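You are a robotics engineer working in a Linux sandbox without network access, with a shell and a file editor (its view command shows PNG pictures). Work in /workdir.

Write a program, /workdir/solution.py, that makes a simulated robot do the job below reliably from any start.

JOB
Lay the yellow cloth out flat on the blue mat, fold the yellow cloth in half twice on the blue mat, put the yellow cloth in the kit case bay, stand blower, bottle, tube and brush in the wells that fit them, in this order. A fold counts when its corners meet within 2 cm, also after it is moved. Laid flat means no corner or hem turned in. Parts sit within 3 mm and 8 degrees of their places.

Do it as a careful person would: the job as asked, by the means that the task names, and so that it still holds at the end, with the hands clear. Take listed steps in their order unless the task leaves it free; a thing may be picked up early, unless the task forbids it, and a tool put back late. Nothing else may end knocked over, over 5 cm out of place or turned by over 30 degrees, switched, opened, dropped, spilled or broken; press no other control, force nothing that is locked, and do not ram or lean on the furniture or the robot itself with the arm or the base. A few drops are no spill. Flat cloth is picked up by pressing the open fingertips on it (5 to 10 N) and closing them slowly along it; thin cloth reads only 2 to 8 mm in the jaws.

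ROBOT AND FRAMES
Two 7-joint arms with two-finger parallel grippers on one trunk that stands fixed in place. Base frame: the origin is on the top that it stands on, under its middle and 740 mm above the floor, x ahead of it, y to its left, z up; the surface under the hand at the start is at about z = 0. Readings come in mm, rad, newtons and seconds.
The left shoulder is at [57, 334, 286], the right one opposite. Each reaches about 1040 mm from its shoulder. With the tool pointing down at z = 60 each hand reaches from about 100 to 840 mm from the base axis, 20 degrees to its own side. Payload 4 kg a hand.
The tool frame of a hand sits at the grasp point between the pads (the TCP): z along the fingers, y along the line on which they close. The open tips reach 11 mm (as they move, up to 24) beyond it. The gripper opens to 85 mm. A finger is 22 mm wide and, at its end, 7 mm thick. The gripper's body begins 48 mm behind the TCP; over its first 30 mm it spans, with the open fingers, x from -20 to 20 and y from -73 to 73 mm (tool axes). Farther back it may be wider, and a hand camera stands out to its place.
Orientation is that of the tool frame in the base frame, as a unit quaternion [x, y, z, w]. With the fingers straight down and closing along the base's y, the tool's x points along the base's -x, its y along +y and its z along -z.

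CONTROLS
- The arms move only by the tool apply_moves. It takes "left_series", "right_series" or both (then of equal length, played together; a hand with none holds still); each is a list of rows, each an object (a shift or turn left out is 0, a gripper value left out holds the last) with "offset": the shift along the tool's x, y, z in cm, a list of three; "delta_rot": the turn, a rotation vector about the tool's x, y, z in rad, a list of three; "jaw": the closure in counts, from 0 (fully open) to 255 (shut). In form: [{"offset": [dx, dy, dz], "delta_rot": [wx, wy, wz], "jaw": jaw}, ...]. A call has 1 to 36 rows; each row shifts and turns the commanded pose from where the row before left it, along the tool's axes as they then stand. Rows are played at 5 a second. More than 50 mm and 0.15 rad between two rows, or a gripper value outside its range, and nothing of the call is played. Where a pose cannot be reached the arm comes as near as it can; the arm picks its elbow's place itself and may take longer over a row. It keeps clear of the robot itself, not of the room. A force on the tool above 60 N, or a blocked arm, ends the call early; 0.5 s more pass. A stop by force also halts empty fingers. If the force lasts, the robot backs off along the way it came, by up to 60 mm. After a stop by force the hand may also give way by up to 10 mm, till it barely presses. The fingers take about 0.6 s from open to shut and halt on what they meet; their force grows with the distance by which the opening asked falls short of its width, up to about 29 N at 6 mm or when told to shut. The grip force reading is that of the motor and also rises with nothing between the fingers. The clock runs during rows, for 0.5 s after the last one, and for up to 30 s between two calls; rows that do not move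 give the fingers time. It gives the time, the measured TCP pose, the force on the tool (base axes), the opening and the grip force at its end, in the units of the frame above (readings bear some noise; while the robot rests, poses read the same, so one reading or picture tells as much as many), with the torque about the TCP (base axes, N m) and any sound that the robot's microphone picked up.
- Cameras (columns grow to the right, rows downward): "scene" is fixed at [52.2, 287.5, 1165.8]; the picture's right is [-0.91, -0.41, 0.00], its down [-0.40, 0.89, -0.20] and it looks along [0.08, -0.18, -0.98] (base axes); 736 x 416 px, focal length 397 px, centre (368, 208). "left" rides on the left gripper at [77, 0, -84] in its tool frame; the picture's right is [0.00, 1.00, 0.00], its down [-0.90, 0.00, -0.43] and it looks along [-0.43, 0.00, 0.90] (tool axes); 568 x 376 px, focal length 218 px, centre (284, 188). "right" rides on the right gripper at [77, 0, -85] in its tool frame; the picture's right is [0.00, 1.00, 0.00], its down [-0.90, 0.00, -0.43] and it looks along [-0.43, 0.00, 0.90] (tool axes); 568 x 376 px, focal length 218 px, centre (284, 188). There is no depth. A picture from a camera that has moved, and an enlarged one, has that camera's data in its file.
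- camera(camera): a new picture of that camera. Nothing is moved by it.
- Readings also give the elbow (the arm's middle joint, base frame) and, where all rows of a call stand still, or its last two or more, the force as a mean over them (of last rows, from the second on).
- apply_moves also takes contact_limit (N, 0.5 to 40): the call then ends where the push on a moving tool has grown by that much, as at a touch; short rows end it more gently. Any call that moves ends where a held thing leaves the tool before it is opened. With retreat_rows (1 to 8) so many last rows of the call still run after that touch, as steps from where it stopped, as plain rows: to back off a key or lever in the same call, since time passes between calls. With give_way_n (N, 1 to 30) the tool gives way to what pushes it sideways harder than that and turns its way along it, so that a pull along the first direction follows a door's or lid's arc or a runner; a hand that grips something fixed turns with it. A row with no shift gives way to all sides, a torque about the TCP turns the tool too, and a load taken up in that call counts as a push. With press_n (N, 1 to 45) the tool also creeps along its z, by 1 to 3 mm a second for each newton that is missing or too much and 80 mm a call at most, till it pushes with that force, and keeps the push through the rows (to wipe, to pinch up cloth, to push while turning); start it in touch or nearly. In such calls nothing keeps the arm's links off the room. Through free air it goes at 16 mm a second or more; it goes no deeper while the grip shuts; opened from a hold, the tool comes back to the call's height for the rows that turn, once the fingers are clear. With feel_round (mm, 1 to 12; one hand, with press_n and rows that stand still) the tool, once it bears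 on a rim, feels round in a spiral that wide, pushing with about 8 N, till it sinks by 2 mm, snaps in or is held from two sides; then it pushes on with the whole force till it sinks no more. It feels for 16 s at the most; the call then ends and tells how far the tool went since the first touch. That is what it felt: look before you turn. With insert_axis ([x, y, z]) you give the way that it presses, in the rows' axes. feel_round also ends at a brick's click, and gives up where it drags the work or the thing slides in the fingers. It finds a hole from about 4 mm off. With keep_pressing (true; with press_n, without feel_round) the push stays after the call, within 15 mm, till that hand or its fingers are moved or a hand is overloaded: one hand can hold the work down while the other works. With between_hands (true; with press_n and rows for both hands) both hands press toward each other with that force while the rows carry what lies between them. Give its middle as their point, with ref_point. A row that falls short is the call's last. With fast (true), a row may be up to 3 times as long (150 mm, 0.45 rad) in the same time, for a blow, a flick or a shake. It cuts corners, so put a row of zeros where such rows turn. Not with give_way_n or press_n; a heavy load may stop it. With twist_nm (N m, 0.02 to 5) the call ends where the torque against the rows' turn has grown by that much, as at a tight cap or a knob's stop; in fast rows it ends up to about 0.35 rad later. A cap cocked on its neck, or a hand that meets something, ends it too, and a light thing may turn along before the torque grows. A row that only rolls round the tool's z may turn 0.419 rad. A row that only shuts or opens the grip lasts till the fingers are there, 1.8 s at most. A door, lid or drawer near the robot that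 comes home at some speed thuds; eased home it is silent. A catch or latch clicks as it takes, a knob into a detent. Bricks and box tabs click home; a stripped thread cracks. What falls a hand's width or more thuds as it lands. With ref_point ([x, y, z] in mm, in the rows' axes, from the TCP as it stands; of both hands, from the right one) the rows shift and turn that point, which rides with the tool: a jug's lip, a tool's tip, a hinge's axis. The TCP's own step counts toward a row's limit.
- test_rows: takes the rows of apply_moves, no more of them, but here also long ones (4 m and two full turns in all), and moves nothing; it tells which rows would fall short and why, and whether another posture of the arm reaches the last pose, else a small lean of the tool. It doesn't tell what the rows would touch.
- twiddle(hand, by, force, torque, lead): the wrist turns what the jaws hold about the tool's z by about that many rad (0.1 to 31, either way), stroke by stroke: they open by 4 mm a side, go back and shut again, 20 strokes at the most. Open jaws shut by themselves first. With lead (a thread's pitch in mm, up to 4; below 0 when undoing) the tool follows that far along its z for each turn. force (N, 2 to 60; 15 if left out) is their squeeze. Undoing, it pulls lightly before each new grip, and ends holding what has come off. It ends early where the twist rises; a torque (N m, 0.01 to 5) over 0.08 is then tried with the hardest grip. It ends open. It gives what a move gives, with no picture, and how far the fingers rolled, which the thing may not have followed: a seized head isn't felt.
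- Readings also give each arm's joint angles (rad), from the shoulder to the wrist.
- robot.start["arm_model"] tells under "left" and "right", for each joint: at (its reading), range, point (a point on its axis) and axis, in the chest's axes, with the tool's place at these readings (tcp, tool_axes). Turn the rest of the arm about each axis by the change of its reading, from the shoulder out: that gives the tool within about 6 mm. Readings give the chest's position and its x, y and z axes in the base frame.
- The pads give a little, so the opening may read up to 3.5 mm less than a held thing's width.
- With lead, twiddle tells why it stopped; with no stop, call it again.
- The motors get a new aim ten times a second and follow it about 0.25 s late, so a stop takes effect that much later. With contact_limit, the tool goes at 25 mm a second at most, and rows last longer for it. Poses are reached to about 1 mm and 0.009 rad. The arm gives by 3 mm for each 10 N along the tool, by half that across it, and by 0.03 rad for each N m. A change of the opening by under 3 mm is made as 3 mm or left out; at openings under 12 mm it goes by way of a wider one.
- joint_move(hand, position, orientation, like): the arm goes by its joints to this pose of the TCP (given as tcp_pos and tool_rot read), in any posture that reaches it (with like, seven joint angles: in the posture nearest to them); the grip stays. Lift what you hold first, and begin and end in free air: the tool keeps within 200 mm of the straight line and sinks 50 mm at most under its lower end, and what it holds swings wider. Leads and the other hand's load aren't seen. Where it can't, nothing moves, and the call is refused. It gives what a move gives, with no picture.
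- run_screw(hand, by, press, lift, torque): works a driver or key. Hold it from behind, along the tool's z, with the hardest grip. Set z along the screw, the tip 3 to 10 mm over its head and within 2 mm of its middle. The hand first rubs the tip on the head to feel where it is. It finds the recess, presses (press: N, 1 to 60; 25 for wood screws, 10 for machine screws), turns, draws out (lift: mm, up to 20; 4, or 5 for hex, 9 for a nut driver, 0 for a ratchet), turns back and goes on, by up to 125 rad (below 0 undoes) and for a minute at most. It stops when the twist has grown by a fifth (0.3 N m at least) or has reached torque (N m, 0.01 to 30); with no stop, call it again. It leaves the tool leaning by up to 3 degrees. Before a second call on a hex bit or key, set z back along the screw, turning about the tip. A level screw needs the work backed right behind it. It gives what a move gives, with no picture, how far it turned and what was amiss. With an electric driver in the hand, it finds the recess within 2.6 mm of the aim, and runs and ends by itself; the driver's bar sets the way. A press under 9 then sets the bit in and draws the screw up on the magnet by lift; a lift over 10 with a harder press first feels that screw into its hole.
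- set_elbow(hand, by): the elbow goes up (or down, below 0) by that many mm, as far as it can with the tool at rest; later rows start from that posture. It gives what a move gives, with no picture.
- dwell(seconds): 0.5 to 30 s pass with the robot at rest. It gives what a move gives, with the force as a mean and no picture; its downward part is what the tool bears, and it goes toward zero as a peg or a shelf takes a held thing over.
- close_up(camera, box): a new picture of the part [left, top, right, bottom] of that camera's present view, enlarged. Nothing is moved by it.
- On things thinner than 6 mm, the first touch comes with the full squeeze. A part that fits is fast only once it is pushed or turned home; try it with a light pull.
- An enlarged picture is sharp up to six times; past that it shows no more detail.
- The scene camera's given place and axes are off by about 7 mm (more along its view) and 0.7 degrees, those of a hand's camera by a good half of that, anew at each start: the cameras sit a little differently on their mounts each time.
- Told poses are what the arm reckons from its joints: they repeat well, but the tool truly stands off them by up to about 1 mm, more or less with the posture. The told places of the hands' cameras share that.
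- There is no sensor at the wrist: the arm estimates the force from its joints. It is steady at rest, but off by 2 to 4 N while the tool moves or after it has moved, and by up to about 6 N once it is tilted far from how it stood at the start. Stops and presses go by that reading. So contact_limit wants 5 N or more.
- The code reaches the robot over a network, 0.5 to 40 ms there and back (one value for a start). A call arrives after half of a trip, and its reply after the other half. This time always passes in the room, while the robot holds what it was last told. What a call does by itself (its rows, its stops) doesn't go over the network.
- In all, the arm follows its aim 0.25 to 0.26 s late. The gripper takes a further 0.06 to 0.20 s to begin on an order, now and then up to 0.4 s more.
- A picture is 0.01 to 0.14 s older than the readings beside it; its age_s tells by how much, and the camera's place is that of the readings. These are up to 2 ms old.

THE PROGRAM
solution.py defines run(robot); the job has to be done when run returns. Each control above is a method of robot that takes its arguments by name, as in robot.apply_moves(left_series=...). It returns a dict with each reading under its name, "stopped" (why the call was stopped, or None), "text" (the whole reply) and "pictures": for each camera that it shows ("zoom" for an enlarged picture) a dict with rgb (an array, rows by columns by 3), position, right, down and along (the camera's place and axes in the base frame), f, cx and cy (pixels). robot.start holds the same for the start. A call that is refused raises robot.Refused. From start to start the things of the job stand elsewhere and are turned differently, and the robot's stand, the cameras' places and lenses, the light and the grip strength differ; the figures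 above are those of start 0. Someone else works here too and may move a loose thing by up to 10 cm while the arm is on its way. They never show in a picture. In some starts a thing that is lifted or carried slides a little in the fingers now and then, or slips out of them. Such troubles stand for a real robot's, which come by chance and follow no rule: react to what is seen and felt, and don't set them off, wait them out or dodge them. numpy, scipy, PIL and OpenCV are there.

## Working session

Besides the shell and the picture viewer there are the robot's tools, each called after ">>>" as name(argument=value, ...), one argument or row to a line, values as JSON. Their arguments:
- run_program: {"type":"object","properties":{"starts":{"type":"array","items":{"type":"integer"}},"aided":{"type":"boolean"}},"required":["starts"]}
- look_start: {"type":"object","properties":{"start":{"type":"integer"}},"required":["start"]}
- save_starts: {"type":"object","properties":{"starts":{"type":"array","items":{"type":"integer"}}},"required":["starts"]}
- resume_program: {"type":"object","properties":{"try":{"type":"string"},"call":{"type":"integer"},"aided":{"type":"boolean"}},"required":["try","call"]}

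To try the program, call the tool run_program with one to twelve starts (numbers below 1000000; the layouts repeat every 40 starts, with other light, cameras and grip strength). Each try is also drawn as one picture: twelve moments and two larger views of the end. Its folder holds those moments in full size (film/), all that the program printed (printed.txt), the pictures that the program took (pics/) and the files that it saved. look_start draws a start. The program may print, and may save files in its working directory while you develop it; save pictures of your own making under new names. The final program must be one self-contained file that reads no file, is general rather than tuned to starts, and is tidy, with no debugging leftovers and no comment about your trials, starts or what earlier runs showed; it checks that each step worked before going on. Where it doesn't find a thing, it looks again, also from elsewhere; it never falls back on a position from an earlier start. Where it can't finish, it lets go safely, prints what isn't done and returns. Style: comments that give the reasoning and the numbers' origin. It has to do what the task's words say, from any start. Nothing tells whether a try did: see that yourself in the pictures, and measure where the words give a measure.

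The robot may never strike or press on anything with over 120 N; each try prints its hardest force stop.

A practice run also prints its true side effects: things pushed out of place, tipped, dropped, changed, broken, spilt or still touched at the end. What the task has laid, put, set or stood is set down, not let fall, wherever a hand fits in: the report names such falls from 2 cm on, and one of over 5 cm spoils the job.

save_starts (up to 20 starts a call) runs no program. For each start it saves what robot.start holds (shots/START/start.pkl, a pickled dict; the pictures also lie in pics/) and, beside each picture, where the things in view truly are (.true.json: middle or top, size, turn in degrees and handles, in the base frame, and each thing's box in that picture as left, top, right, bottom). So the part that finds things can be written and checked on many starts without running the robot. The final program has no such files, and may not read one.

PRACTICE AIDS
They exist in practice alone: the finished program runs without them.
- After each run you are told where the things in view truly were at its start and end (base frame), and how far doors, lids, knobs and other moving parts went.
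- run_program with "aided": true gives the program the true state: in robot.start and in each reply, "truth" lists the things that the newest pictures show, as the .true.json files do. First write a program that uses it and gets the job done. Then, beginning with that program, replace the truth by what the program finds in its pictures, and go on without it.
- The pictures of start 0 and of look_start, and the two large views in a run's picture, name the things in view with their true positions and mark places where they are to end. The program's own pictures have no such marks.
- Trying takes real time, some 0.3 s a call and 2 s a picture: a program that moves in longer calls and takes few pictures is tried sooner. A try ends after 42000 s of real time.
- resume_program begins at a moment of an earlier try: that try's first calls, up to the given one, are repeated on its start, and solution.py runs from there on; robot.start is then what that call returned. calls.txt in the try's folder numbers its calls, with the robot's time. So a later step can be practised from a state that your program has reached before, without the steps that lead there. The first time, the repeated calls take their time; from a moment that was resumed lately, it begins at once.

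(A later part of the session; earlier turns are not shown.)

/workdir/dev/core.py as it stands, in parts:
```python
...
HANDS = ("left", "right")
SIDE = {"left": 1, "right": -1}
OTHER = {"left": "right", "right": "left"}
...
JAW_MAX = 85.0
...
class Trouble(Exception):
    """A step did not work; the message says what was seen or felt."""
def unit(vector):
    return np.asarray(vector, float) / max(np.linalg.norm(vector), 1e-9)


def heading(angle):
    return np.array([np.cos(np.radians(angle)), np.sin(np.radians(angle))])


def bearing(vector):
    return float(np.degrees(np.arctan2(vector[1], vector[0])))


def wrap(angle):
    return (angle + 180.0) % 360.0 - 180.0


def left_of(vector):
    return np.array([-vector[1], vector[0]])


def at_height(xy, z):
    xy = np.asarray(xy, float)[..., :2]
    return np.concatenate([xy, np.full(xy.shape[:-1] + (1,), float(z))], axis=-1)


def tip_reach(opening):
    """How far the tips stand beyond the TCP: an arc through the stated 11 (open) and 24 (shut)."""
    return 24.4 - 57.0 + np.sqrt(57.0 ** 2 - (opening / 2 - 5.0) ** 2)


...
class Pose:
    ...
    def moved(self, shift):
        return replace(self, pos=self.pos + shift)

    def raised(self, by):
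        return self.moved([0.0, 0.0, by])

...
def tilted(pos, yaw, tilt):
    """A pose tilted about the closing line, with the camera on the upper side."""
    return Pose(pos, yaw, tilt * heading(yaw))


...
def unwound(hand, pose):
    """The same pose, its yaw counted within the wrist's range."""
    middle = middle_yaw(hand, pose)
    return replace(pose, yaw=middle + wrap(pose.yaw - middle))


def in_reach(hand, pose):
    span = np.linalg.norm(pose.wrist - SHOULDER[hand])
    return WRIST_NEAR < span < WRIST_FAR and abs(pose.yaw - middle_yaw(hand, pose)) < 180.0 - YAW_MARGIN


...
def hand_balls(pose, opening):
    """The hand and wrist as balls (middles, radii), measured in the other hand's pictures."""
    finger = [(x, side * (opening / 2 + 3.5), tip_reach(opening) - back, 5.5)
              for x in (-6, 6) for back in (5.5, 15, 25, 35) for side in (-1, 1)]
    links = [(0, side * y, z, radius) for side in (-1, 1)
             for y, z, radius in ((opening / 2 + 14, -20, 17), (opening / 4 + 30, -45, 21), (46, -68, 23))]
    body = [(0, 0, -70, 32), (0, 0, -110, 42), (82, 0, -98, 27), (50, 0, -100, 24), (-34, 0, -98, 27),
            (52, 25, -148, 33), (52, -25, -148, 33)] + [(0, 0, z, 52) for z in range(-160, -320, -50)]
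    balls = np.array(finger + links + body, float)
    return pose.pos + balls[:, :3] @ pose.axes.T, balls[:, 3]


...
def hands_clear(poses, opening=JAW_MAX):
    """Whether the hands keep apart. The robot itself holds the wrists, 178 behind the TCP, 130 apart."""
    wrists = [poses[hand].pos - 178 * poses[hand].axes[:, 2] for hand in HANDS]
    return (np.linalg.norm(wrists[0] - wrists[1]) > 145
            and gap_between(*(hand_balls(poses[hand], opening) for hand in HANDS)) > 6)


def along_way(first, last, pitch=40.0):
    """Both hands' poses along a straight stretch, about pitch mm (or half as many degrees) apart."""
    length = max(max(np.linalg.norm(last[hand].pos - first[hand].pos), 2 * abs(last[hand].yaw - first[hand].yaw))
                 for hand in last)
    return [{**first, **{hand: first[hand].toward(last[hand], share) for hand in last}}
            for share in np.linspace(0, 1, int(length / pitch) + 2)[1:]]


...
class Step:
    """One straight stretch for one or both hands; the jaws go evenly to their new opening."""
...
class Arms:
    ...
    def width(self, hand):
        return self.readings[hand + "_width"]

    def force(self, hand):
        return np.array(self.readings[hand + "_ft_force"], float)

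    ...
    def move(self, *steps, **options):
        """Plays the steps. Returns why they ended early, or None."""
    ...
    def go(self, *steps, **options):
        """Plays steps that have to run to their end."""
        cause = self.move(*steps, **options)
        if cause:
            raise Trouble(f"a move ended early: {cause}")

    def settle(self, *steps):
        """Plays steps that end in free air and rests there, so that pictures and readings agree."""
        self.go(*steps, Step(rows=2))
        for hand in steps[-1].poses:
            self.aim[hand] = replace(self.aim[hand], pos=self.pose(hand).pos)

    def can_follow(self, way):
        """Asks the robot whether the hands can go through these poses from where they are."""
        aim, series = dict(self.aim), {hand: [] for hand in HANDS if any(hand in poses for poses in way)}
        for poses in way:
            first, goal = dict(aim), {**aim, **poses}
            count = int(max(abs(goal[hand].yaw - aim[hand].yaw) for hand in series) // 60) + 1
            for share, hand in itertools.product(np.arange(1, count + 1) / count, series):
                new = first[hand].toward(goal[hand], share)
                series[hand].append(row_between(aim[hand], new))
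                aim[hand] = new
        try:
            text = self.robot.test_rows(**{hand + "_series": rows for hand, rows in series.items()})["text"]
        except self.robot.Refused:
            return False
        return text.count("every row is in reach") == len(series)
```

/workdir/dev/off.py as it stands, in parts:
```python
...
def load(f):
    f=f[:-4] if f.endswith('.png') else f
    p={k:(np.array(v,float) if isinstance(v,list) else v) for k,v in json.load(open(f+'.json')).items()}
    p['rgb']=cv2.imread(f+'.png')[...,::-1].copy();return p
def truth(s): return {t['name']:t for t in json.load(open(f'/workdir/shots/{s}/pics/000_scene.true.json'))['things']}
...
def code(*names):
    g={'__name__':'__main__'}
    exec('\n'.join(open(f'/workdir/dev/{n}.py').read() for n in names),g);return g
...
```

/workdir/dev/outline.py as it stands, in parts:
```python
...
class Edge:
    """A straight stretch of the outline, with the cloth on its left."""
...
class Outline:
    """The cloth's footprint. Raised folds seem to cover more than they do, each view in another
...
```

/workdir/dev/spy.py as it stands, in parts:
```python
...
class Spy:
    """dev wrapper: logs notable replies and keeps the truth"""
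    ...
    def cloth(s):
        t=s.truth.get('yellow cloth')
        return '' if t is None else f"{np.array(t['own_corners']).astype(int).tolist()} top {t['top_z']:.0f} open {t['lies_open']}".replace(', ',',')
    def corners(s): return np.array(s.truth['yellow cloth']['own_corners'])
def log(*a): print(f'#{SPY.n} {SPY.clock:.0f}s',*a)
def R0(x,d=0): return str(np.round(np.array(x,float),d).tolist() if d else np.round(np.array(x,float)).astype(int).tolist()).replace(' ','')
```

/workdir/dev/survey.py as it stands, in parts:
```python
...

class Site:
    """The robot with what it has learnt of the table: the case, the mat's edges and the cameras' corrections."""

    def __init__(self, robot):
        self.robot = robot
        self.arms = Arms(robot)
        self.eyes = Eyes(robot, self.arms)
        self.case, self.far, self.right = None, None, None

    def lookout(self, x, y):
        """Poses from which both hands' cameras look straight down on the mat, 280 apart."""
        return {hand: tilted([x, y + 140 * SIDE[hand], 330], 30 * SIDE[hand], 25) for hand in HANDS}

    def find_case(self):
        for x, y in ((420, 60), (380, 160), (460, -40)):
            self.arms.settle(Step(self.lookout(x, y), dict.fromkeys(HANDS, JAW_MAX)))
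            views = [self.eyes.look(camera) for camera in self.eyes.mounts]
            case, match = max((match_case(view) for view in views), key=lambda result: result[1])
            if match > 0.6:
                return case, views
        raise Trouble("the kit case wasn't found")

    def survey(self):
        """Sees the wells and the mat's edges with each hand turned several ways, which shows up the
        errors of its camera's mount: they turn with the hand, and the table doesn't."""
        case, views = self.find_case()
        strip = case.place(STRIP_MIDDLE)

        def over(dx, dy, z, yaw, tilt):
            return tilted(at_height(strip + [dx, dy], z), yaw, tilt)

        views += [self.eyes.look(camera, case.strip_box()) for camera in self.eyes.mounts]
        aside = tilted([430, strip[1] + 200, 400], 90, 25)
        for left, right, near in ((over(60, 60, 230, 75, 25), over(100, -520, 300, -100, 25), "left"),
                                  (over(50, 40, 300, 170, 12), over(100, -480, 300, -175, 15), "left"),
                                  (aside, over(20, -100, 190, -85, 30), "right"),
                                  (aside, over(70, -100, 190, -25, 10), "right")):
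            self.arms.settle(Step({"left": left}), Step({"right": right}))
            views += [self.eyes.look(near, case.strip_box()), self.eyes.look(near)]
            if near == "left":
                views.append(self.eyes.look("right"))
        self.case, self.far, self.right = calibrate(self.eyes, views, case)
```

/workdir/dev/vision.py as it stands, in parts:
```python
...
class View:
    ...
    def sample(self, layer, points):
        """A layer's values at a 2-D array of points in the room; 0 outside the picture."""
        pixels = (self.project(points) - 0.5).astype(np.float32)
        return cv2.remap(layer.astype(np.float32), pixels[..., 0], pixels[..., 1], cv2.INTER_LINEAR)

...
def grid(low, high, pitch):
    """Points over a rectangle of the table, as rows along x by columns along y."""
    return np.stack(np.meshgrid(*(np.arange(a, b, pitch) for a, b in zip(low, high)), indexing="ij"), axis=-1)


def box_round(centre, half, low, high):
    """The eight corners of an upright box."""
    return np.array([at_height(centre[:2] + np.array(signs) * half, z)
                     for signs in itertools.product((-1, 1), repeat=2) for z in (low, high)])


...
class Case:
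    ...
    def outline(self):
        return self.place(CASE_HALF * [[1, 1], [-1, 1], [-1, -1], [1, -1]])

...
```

```bash
cd /workdir/dev; python3 - <<'EOF'
s=open('core.py').read()
s=s.replace('''        return text.count("every row is in reach") == len(series)''','''        return "every row is in reach" in text and "fall short" not in text''')
s=s.replace("(82, 0, -98, 27)","(82, 0, -98, 22)").replace("for hand in HANDS)) > 6)","for hand in HANDS)) > 4)")
open('core.py','w').write(s)
s=open('survey.py').read()
a=s.index('    def lookout(');b=s.index('    def find_case')
s=s[:a]+'''    def lookout(self, x, y, turn=90.0):
        """Poses from which both hands' cameras look down on the mat round (x, y) from either side."""
        return {hand: tilted(at_height([x + 90, y] + 180 * SIDE[hand] * heading(turn), 350), 25 * SIDE[hand], 20)
                for hand in HANDS}

    def travel(self, goal, opening=JAW_MAX):
        """Takes the empty hands through the air to these poses, by a way on which they keep apart."""
        now = self.arms.aim
        goal = {**now, **goal}
        high = {hand: now[hand].raised(max(CRUISE - now[hand].pos[2], 0)) for hand in HANDS}
        over = {hand: goal[hand].raised(max(CRUISE - goal[hand].pos[2], 0)) for hand in HANDS}

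        def apart(poses):
            between = (poses["left"].pos - poses["right"].pos) * [1, 1, 0]
            shift = unit(between) * max(380 - np.linalg.norm(between), 0) / 2
            return {hand: poses[hand].moved(SIDE[hand] * shift) for hand in HANDS}

        detours = [[], [apart(over)], [apart(high)], [apart(high), apart(over)]]
        detours += [[apart(high), {**apart(high), hand: apart(over)[hand]}, apart(over)] for hand in HANDS]
        for detour in detours:
            way = [high, *detour, over, goal]
            passed = [poses for first, last in zip(way, way[1:-1]) for poses in along_way(first, last)]
            widest = max(opening, *self.arms.jaw.values())
            if all(hands_clear(poses, widest) for poses in passed) and self.arms.can_follow(way):
                self.arms.settle(Step(high), *(Step(poses, dict.fromkeys(HANDS, opening)) for poses in way[1:]))
                return
        raise Trouble("no clear way was found for the hands")

'''+s[b:]
s=s.replace("((420, 60), (380, 160), (460, -40))","((330, 60), (290, 160), (370, -40))")
s=s.replace("class Site:","CRUISE = 190.0  # TCP height at which fingers and camera pass over the tallest thing, the blower (116)\n\n\nclass Site:")
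s=s.replace('''        for left, right, near in (''','''        for left, right, near in (''')
s=s.replace('''            self.arms.settle(Step({"left": left}), Step({"right": right}))''','''            self.arms.settle(Step({"left": left, "right": right}))''')
open('survey.py','w').write(s)
EOF
cat > cloth.py <<'EOF'
# ---------------------------------------------------------------- handling the cloth

HALF_FINGER = 11.0
PRESS = 2.0       # the arm gives 3 mm for 10 N, so this much past the touch presses with about 7 N
PINCH = 28.0      # opening before a pinch: the ridge that it pushes up is half as high
BITE = 3.0        # how far the outer fingertip stands on the cloth
NEAR = 125.0      # the least x for hanging cloth, which then clears the mast's foot


def tips_at(point, yaw, tilt):
    """The pose whose shut fingertips have their lowest edge at this point."""
    pose = tilted(np.zeros(3), yaw, tilt)
    low = pose.axes @ [-HALF_FINGER * np.clip(tilt / 10, -1, 1), 0, tip_reach(0)]
    low[2] = -tip_reach(0) * np.cos(np.radians(tilt)) - HALF_FINGER * abs(np.sin(np.radians(tilt)))
    return pose.moved(point - low)


@dataclass(frozen=True)
class Pair:
    """Both hands on one edge, span apart and closing across it. For each hand, facing is 1 if its
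    camera is on the side of the other hand, else -1, and leans tells how far it leans away from it."""
    span: float
    facing: tuple
    leans: tuple

    def poses(self, middle, turn):
        """turn is the bearing from the right hand to the left one."""
        return {hand: tips_at(middle + at_height(SIDE[hand] * self.span / 2 * heading(turn), 0),
                              turn - 90 + SIDE[hand] * (180 - 90 * facing), facing * lean)
                for hand, facing, lean in zip(HANDS, self.facing, self.leans)}

    def leaning_for(self, places):
        """This pair with the least leans that let it stand at all these (middle, turn); or None."""
        options = sorted(itertools.product((0, 10, -10, 20, -20, 28, 35, 42), repeat=2), key=np.linalg.norm)
        for leans in options:
            pair = replace(self, leans=leans)
            if (all(facing * lean > -21 for facing, lean in zip(self.facing, leans))
                    and all(in_reach(hand, pose) for place in places for hand, pose in pair.poses(*place).items())
                    and hands_clear(pair.poses(*places[0]), PINCH + 12)):
                return pair
        return None


class Cloth:
    """Lays the cloth out, folds it and puts it into the bay."""

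    def __init__(self, site):
        self.site, self.arms = site, site.arms
        # The free part of the mat: from the mast's foot to the far edge, from the parked things to the case.
        left = site.case.outline()[:, 1].min() - 20
        self.low, self.high = np.array([NEAR, left - 400]), np.array([site.far - 35, left])
        self.middle = np.array([self.high[0] - CLOTH / 2, left - 190])

    def look(self):
        views = []
        for turn in (62, 118):
            self.site.travel(self.site.lookout(*self.middle, turn))
            box = box_round((self.low + self.high) / 2, (self.high - self.low) / 2 + 50, 0, 40)
            views += [self.site.eyes.look(hand, box) for hand in HANDS]
        return Outline(views, self.low - 110, self.high + 110)

    def pinch(self, poses, opening=None):
        """Presses the fingertips on the cloth and closes them along it. poses are those of the touch."""
        self.site.travel({hand: pose.raised(70) for hand, pose in poses.items()}, opening or PINCH)
        self.arms.go(Step({hand: pose.raised(12) for hand, pose in poses.items()}, speed=120),
                     Step({hand: pose.raised(-PRESS - 0.6) for hand, pose in poses.items()}, speed=30),
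                     Step({hand: pose.raised(-PRESS) for hand, pose in poses.items()}, dict.fromkeys(poses, 0), rows=5))
        log('pinch', {h: (self.arms.width(h), self.arms.force(h)[2].item()) for h in poses})
        return all(self.arms.width(hand) > 0.25 for hand in poses)

    def release(self, poses, opening=None):
        """Undoes the pinch: the fingertips press on the cloth and draw its ridge flat as they open."""
        opening = opening or PINCH
        self.arms.go(Step({hand: pose.raised(-PRESS) for hand, pose in poses.items()}, speed=30),
                     Step({hand: pose.raised(-PRESS - 0.6) for hand, pose in poses.items()},
                          dict.fromkeys(poses, opening + 4), rows=6), Step(rows=1),
                     Step({hand: pose.raised(8) for hand, pose in poses.items()}, speed=30),
                     Step({hand: pose.raised(70) for hand, pose in poses.items()}))

    def hang_out(self, tip, inward):
        """Lifts the cloth by one tip, so that it untwists, and trails it onto the mat toward the robot."""
        hand = "left" if tip[1] > self.middle[1] + 60 and tip[0] > 300 else "right" if tip[1] > -150 or tip[0] > 300 else "left"
        point = at_height(tip + (8 + PINCH / 2) * inward, 0)
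        options = [unwound(hand, tips_at(point, bearing(inward) + side, tilt)) for tilt in (0, 15, 30) for side in (90, -90)]
        options = [p for p in options if in_reach(hand, p)]
        pose = min(options, key=lambda p: np.linalg.norm(p.lean) + 0.1 * abs(p.yaw - 100 * SIDE[hand]))
        aside = self.site.lookout(*self.middle)[OTHER[hand]].moved([0, -200 * SIDE[hand], 0])
        self.site.travel({OTHER[hand]: aside})
        if not self.pinch({hand: pose}):
            self.release({hand: pose})
            return False
        y, far, yaw = self.middle[1] + 30, self.high[0], 90.0 * SIDE[hand]

        def at(x, y, z):
            return {hand: tips_at([x, y, z], yaw, 0)}
        self.arms.go(Step({hand: pose.raised(120)}), Step({hand: tips_at(at_height(self.middle, 470), yaw, 0)}, speed=200),
                     Step(at(far, y, 470), speed=150), Step(rows=3))
        if DEBUG: self.side_look(hand, [far, y, 250])
        self.arms.go(Step(at(far, y, 440)), Step(at(far - 80, y, 385), speed=120), Step(at(180, y, 130), speed=160),
                     Step(at(170, y - 90 * SIDE[hand], 10), speed=160), Step(jaws={hand: 50}, rows=2),
                     Step(at(170, y - 90 * SIDE[hand], 80)))
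        return True

    def side_look(self, hand, point):
        self.site.robot.camera(camera='scene')

    def laying_way(self, direction, hang):
        """The held edge's middle as the cloth is trailed onto the mat in this direction, down to 8 mm."""
        u = heading(direction)
        end = self.middle + u * CLOTH / 2 + [0, 20 * u[1]]
        run = min(end[0] - NEAR, 380) if direction == 0 else 365
        return [at_height(end - back * u, z) for back, z in ((run, hang), (run - 70, hang - 65), (30, 25), (0, 8))]

    def plan_spread(self, edge):
        """The best way to take this stretch of an edge and trail the cloth out by it: cost, poses of
        the touch, the way through the air, the way down."""
        middle = at_height((edge.start + edge.end) / 2 + (BITE + PINCH / 2) * edge.inward, 0)
        hang = np.hypot(CLOTH, CLOTH - edge.length) + 20
        plans = []
        for direction, flip, facing in itertools.product((0, 90, -90), (0, 180), itertools.product((1, -1), repeat=2)):
            turn = 90 + wrap(bearing(edge.along) + flip - 90)
            swing = wrap(direction - bearing(-edge.inward))
            if abs(turn - 90) > 105 or abs(turn + swing - 90) > 95:
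                continue
            way = self.laying_way(direction, hang)
            top = at_height((middle + way[0]) / 2, hang)
            take = Pair(edge.length, facing, ()).leaning_for([(middle, turn), (at_height(middle, 100), turn), (top, turn)])
            lay = Pair(edge.length, facing, ()).leaning_for([(point, turn + swing) for point in way])
            if take and lay:
                shares = np.linspace(0, 1, int(abs(swing) / 20) + 2)
                air = [take.poses(at_height(middle, 100), turn)]
                air += [replace(take, leans=np.add(take.leans, share * np.subtract(lay.leans, take.leans)))
                        .poses(top + share * (way[0] - top), turn + share * swing) for share in shares]
                cost = np.abs(take.leans).sum() + np.abs(lay.leans).sum() + abs(swing) / 6 + abs(direction) / 9 - 4 * sum(facing)
                plans.append((cost, take.poses(middle, turn), air, [lay.poses(point, turn + swing) for point in way[1:]],
                              f'dir {direction} turn {turn:.0f} swing {swing:.0f} facing {facing} leans {take.leans} {lay.leans}'))
        return min(plans, key=lambda plan: plan[0], default=None)

    def spread(self, edge):
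        plan = self.plan_spread(edge)
        if plan is None:
            return False
        _, touch, air, down, text = plan
        log('spread', round(edge.length), text)
        if not self.pinch(touch):
            self.release(touch)
            return False
        self.arms.go(*(Step(poses, speed=200) for poses in air), Step(rows=3))
        if DEBUG: self.side_look(None, None)
        self.arms.go(*(Step(poses, speed=speed) for poses, speed in zip(down, (120, 160, 80))))
        self.release({hand: pose.raised(-8) for hand, pose in down[-1].items()})
        return True
EOF
cat >> spy.py <<'EOF'
DEBUG=True
def dump(o,name,marks=(),half=230,scale=1.3):
    pts=grid(o.middle-half,o.middle+half,1/scale)[::-1,::-1];v=o.views[0]
    im=np.ascontiguousarray(np.dstack([v.sample(v.picture['rgb'][...,k],at_height(pts,1)) for k in range(3)]).astype(np.uint8))
    px=lambda p:tuple(int(round(v)) for v in((pts[0,0]-p[:2])*scale)[::-1])
    for p in o.line[::3]: cv2.circle(im,px(p),0,(255,255,255),1)
    for q in o.corners:
        if min(q.before.length,q.after.length)>20 and q.angle<115: cv2.putText(im,f'{q.angle:.0f} {q.before.length:.0f}/{q.after.length:.0f}',px(q.tip),0,.4,(255,255,255),1)
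    if 'yellow cloth' in SPY.truth:
        for c in SPY.corners(): cv2.circle(im,px(c),3,(255,0,255),1)
    for m in marks: cv2.circle(im,px(m),5,(255,0,0),2)
    cv2.putText(im,f'{o.area/9e4:.2f}',(3,34),0,.5,(255,255,255),1)
    cv2.imwrite(name+'.png',im[...,::-1])
    pickle.dump([(v.camera,dict(v.picture),SITE.eyes.mounts[v.camera]) for v in o.views]+[SPY.truth.get('yellow cloth')],open(name+'.pkl','wb'))
def site_for(r):
    global SITE
    SITE=s=Site(r);key='/workdir/dev/state/%.3f.pkl'%r.start['pictures']['scene']['position'].sum()
    if r.resumed: s.eyes.mounts,c,s.far,s.right=pickle.load(open(key,'rb'));s.case=Case(*c)
    else:
        s.survey()
        try: pickle.dump((s.eyes.mounts,(s.case.centre,s.case.turn),s.far,s.right),open(key,'wb'))
        except OSError as e: print(e)
    return s
EOF
mkdir -p state; chmod 777 state
cat > e7.py <<'EOF'
def true_corners(o):
    T=SPY.corners()
    return [q for q in o.corners if np.linalg.norm(T[:,:2]-q.tip,axis=1).min()<10]
def run(robot):
    global PINCH
    r=Spy(robot);s=site_for(r);c=Cloth(s)
    PINCH=[28.,20.][int(r.truth['air blower']['centre'][0])%2];print('PINCH',PINCH)
    for k in range(4):
        o=c.look();log(r.cloth(),f'area {o.area/9e4:.2f}')
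        good=[q for q in true_corners(o) if 60<q.angle<105 and min(q.before.length,q.after.length)>30]
        edges=[Edge(e.start+a*e.along,e.end-b*e.along) for q in good for e,a,b in((q.before,12,9),(q.after,9,12)) if e.length>90]
        if k==3: dump(o,f'o{k}');break
        try:
            if edges and k>0:
                e=max(edges,key=lambda e:e.length);dump(o,f'o{k}',[e.start,e.end]);c.spread(e)
            else:
                q=max(true_corners(o) or o.corners,key=lambda q:min(q.before.length,q.after.length)-abs(q.angle-75)/2);dump(o,f'o{k}',[q.tip]);c.hang_out(q.tip,q.inward)
        except Trouble as e:
            log('TROUBLE',e);s.arms.move(Step(jaws=dict.fromkeys(HANDS,60),rows=2))
    print([R0(s.arms.readings[h+'_elbow']) for h in HANDS])
EOF
../mk core vision survey outline cloth spy e7
cat > fake.py <<'EOF'
from off import *
G=code('core','vision','survey','outline','cloth');globals().update({k:v for k,v in G.items() if not k.startswith('__')})
import types,time
site=types.SimpleNamespace(arms=None,case=Case(np.array([345.,360]),0),far=532,right=-372)
c=Cloth(site);print(c.low,c.high,c.middle)
for L in(75,120,280):
  for b in range(0,360,45):
    t=time.time();m=np.array([430,60]) if L<200 else c.middle-150*left_of(heading(b));p=c.plan_spread(Edge(m-L/2*heading(b),m+L/2*heading(b)));print(L,b,p and p[-1],round(time.time()-t,1))
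EOF
python3 fake.py
```

```text
[ 125. -175.] [497. 225.] [347.  35.]
75 0 None 0.3
75 45 dir 0 turn 45 swing 45 facing (1, 1) leans (35, 35) (35, 35) 0.3
75 90 dir 0 turn 90 swing 0 facing (1, 1) leans (35, 35) (35, 35) 0.4
75 135 dir 0 turn 135 swing -45 facing (1, 1) leans (28, 42) (35, 35) 0.3
75 180 dir 0 turn 180 swing -90 facing (1, 1) leans (35, 35) (35, 35) 0.4
75 225 None 0.2
75 270 None 0.2
75 315 None 0.2
120 0 dir 0 turn 0 swing 90 facing (-1, 1) leans (10, 20) (20, 20) 0.3
120 45 dir 0 turn 45 swing 45 facing (-1, 1) leans (10, 20) (20, 20) 0.2
120 90 dir 0 turn 90 swing 0 facing (-1, 1) leans (10, 20) (20, 20) 0.2
120 135 dir 0 turn 135 swing -45 facing (1, 1) leans (20, 28) (20, 28) 0.2
120 180 dir 90 turn 0 swing 0 facing (-1, 1) leans (0, 28) (-10, 28) 0.3
120 225 dir 90 turn 45 swing -45 facing (-1, 1) leans (10, 20) (-10, 28) 0.1
120 270 dir 90 turn 90 swing -90 facing (-1, 1) leans (10, 20) (-10, 28) 0.1
120 315 None 0.1
280 0 dir 0 turn 0 swing 90 facing (1, 1) leans (0, 0) (0, 0) 0.1
280 45 dir 0 turn 45 swing 45 facing (1, 1) leans (0, 0) (0, 0) 0.1
280 90 dir 0 turn 90 swing 0 facing (1, 1) leans (0, 0) (0, 0) 0.1
280 135 dir 0 turn 135 swing -45 facing (1, 1) leans (0, 0) (0, 0) 0.1
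280 180 dir 0 turn 180 swing -90 facing (1, 1) leans (-10, 0) (0, 0) 0.1
280 225 dir 90 turn 45 swing -45 facing (-1, 1) leans (0, 0) (-20, 0) 0.1
280 270 dir 90 turn 90 swing -90 facing (-1, 1) leans (-10, 0) (-20, 0) 0.1
280 315 None 0.1
```

```bash
cd /workdir/dev; python3 - <<'EOF'
s=open('cloth.py').read()
s=s.replace('''        end = self.middle + u * CLOTH / 2 + [0, 20 * u[1]]
        run = min(end[0] - NEAR, 380) if direction == 0 else 365
''','''        end = self.middle + u * CLOTH / 2 + [-30 * abs(u[1]), 10 * u[1]]
        if direction == 180:
            end = np.array([self.site.far - CLOTH - 10, min(self.middle[1], 10)])
        run = min(end[0] - NEAR, 380) if direction == 0 else 345
''')
s=s.replace("itertools.product((0, 90, -90), (0, 180)","itertools.product((0, 90, -90, 180), (0, 180)")
s=s.replace("abs(direction) / 9","10 * (direction != 0)")
open('cloth.py','w').write(s)
EOF
python3 fake.py; ../mk core vision survey outline cloth spy e7
```

```text
[ 125. -175.] [497. 225.] [347.  35.]
75 0 None 0.4
75 45 dir 0 turn 45 swing 45 facing (1, 1) leans (35, 35) (35, 35) 0.3
75 90 dir 0 turn 90 swing 0 facing (1, 1) leans (35, 35) (35, 35) 0.4
75 135 dir 0 turn 135 swing -45 facing (1, 1) leans (28, 42) (35, 35) 0.3
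75 180 dir 0 turn 180 swing -90 facing (1, 1) leans (35, 35) (35, 35) 0.5
75 225 None 0.3
75 270 None 0.3
75 315 None 0.2
120 0 dir 0 turn 0 swing 90 facing (-1, 1) leans (10, 20) (20, 20) 0.4
120 45 dir 0 turn 45 swing 45 facing (-1, 1) leans (10, 20) (20, 20) 0.2
120 90 dir 0 turn 90 swing 0 facing (-1, 1) leans (10, 20) (20, 20) 0.2
120 135 dir 0 turn 135 swing -45 facing (1, 1) leans (20, 28) (20, 28) 0.2
120 180 dir 90 turn 0 swing 0 facing (-1, 1) leans (10, 20) (0, 28) 0.4
120 225 dir 90 turn 45 swing -45 facing (-1, 1) leans (10, 20) (0, 28) 0.2
120 270 dir 180 turn 90 swing 0 facing (-1, -1) leans (10, 10) (10, 10) 0.2
120 315 dir 90 turn 135 swing -135 facing (1, 1) leans (20, 28) (-10, 42) 0.2
280 0 dir 0 turn 0 swing 90 facing (1, 1) leans (0, 0) (0, 0) 0.1
280 45 dir 0 turn 45 swing 45 facing (1, 1) leans (0, 0) (0, 0) 0.1
280 90 dir 0 turn 90 swing 0 facing (1, 1) leans (0, 0) (0, 0) 0.1
280 135 dir 0 turn 135 swing -45 facing (1, 1) leans (0, 0) (0, 0) 0.1
280 180 dir 0 turn 180 swing -90 facing (1, 1) leans (-10, 0) (0, 0) 0.2
280 225 dir 180 turn 45 swing 45 facing (1, 1) leans (0, 0) (-10, 0) 0.1
280 270 dir 180 turn 90 swing 0 facing (1, 1) leans (-10, 0) (-10, 0) 0.1
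280 315 dir 180 turn 135 swing -45 facing (1, 1) leans (0, 0) (-10, 0) 0.1
```

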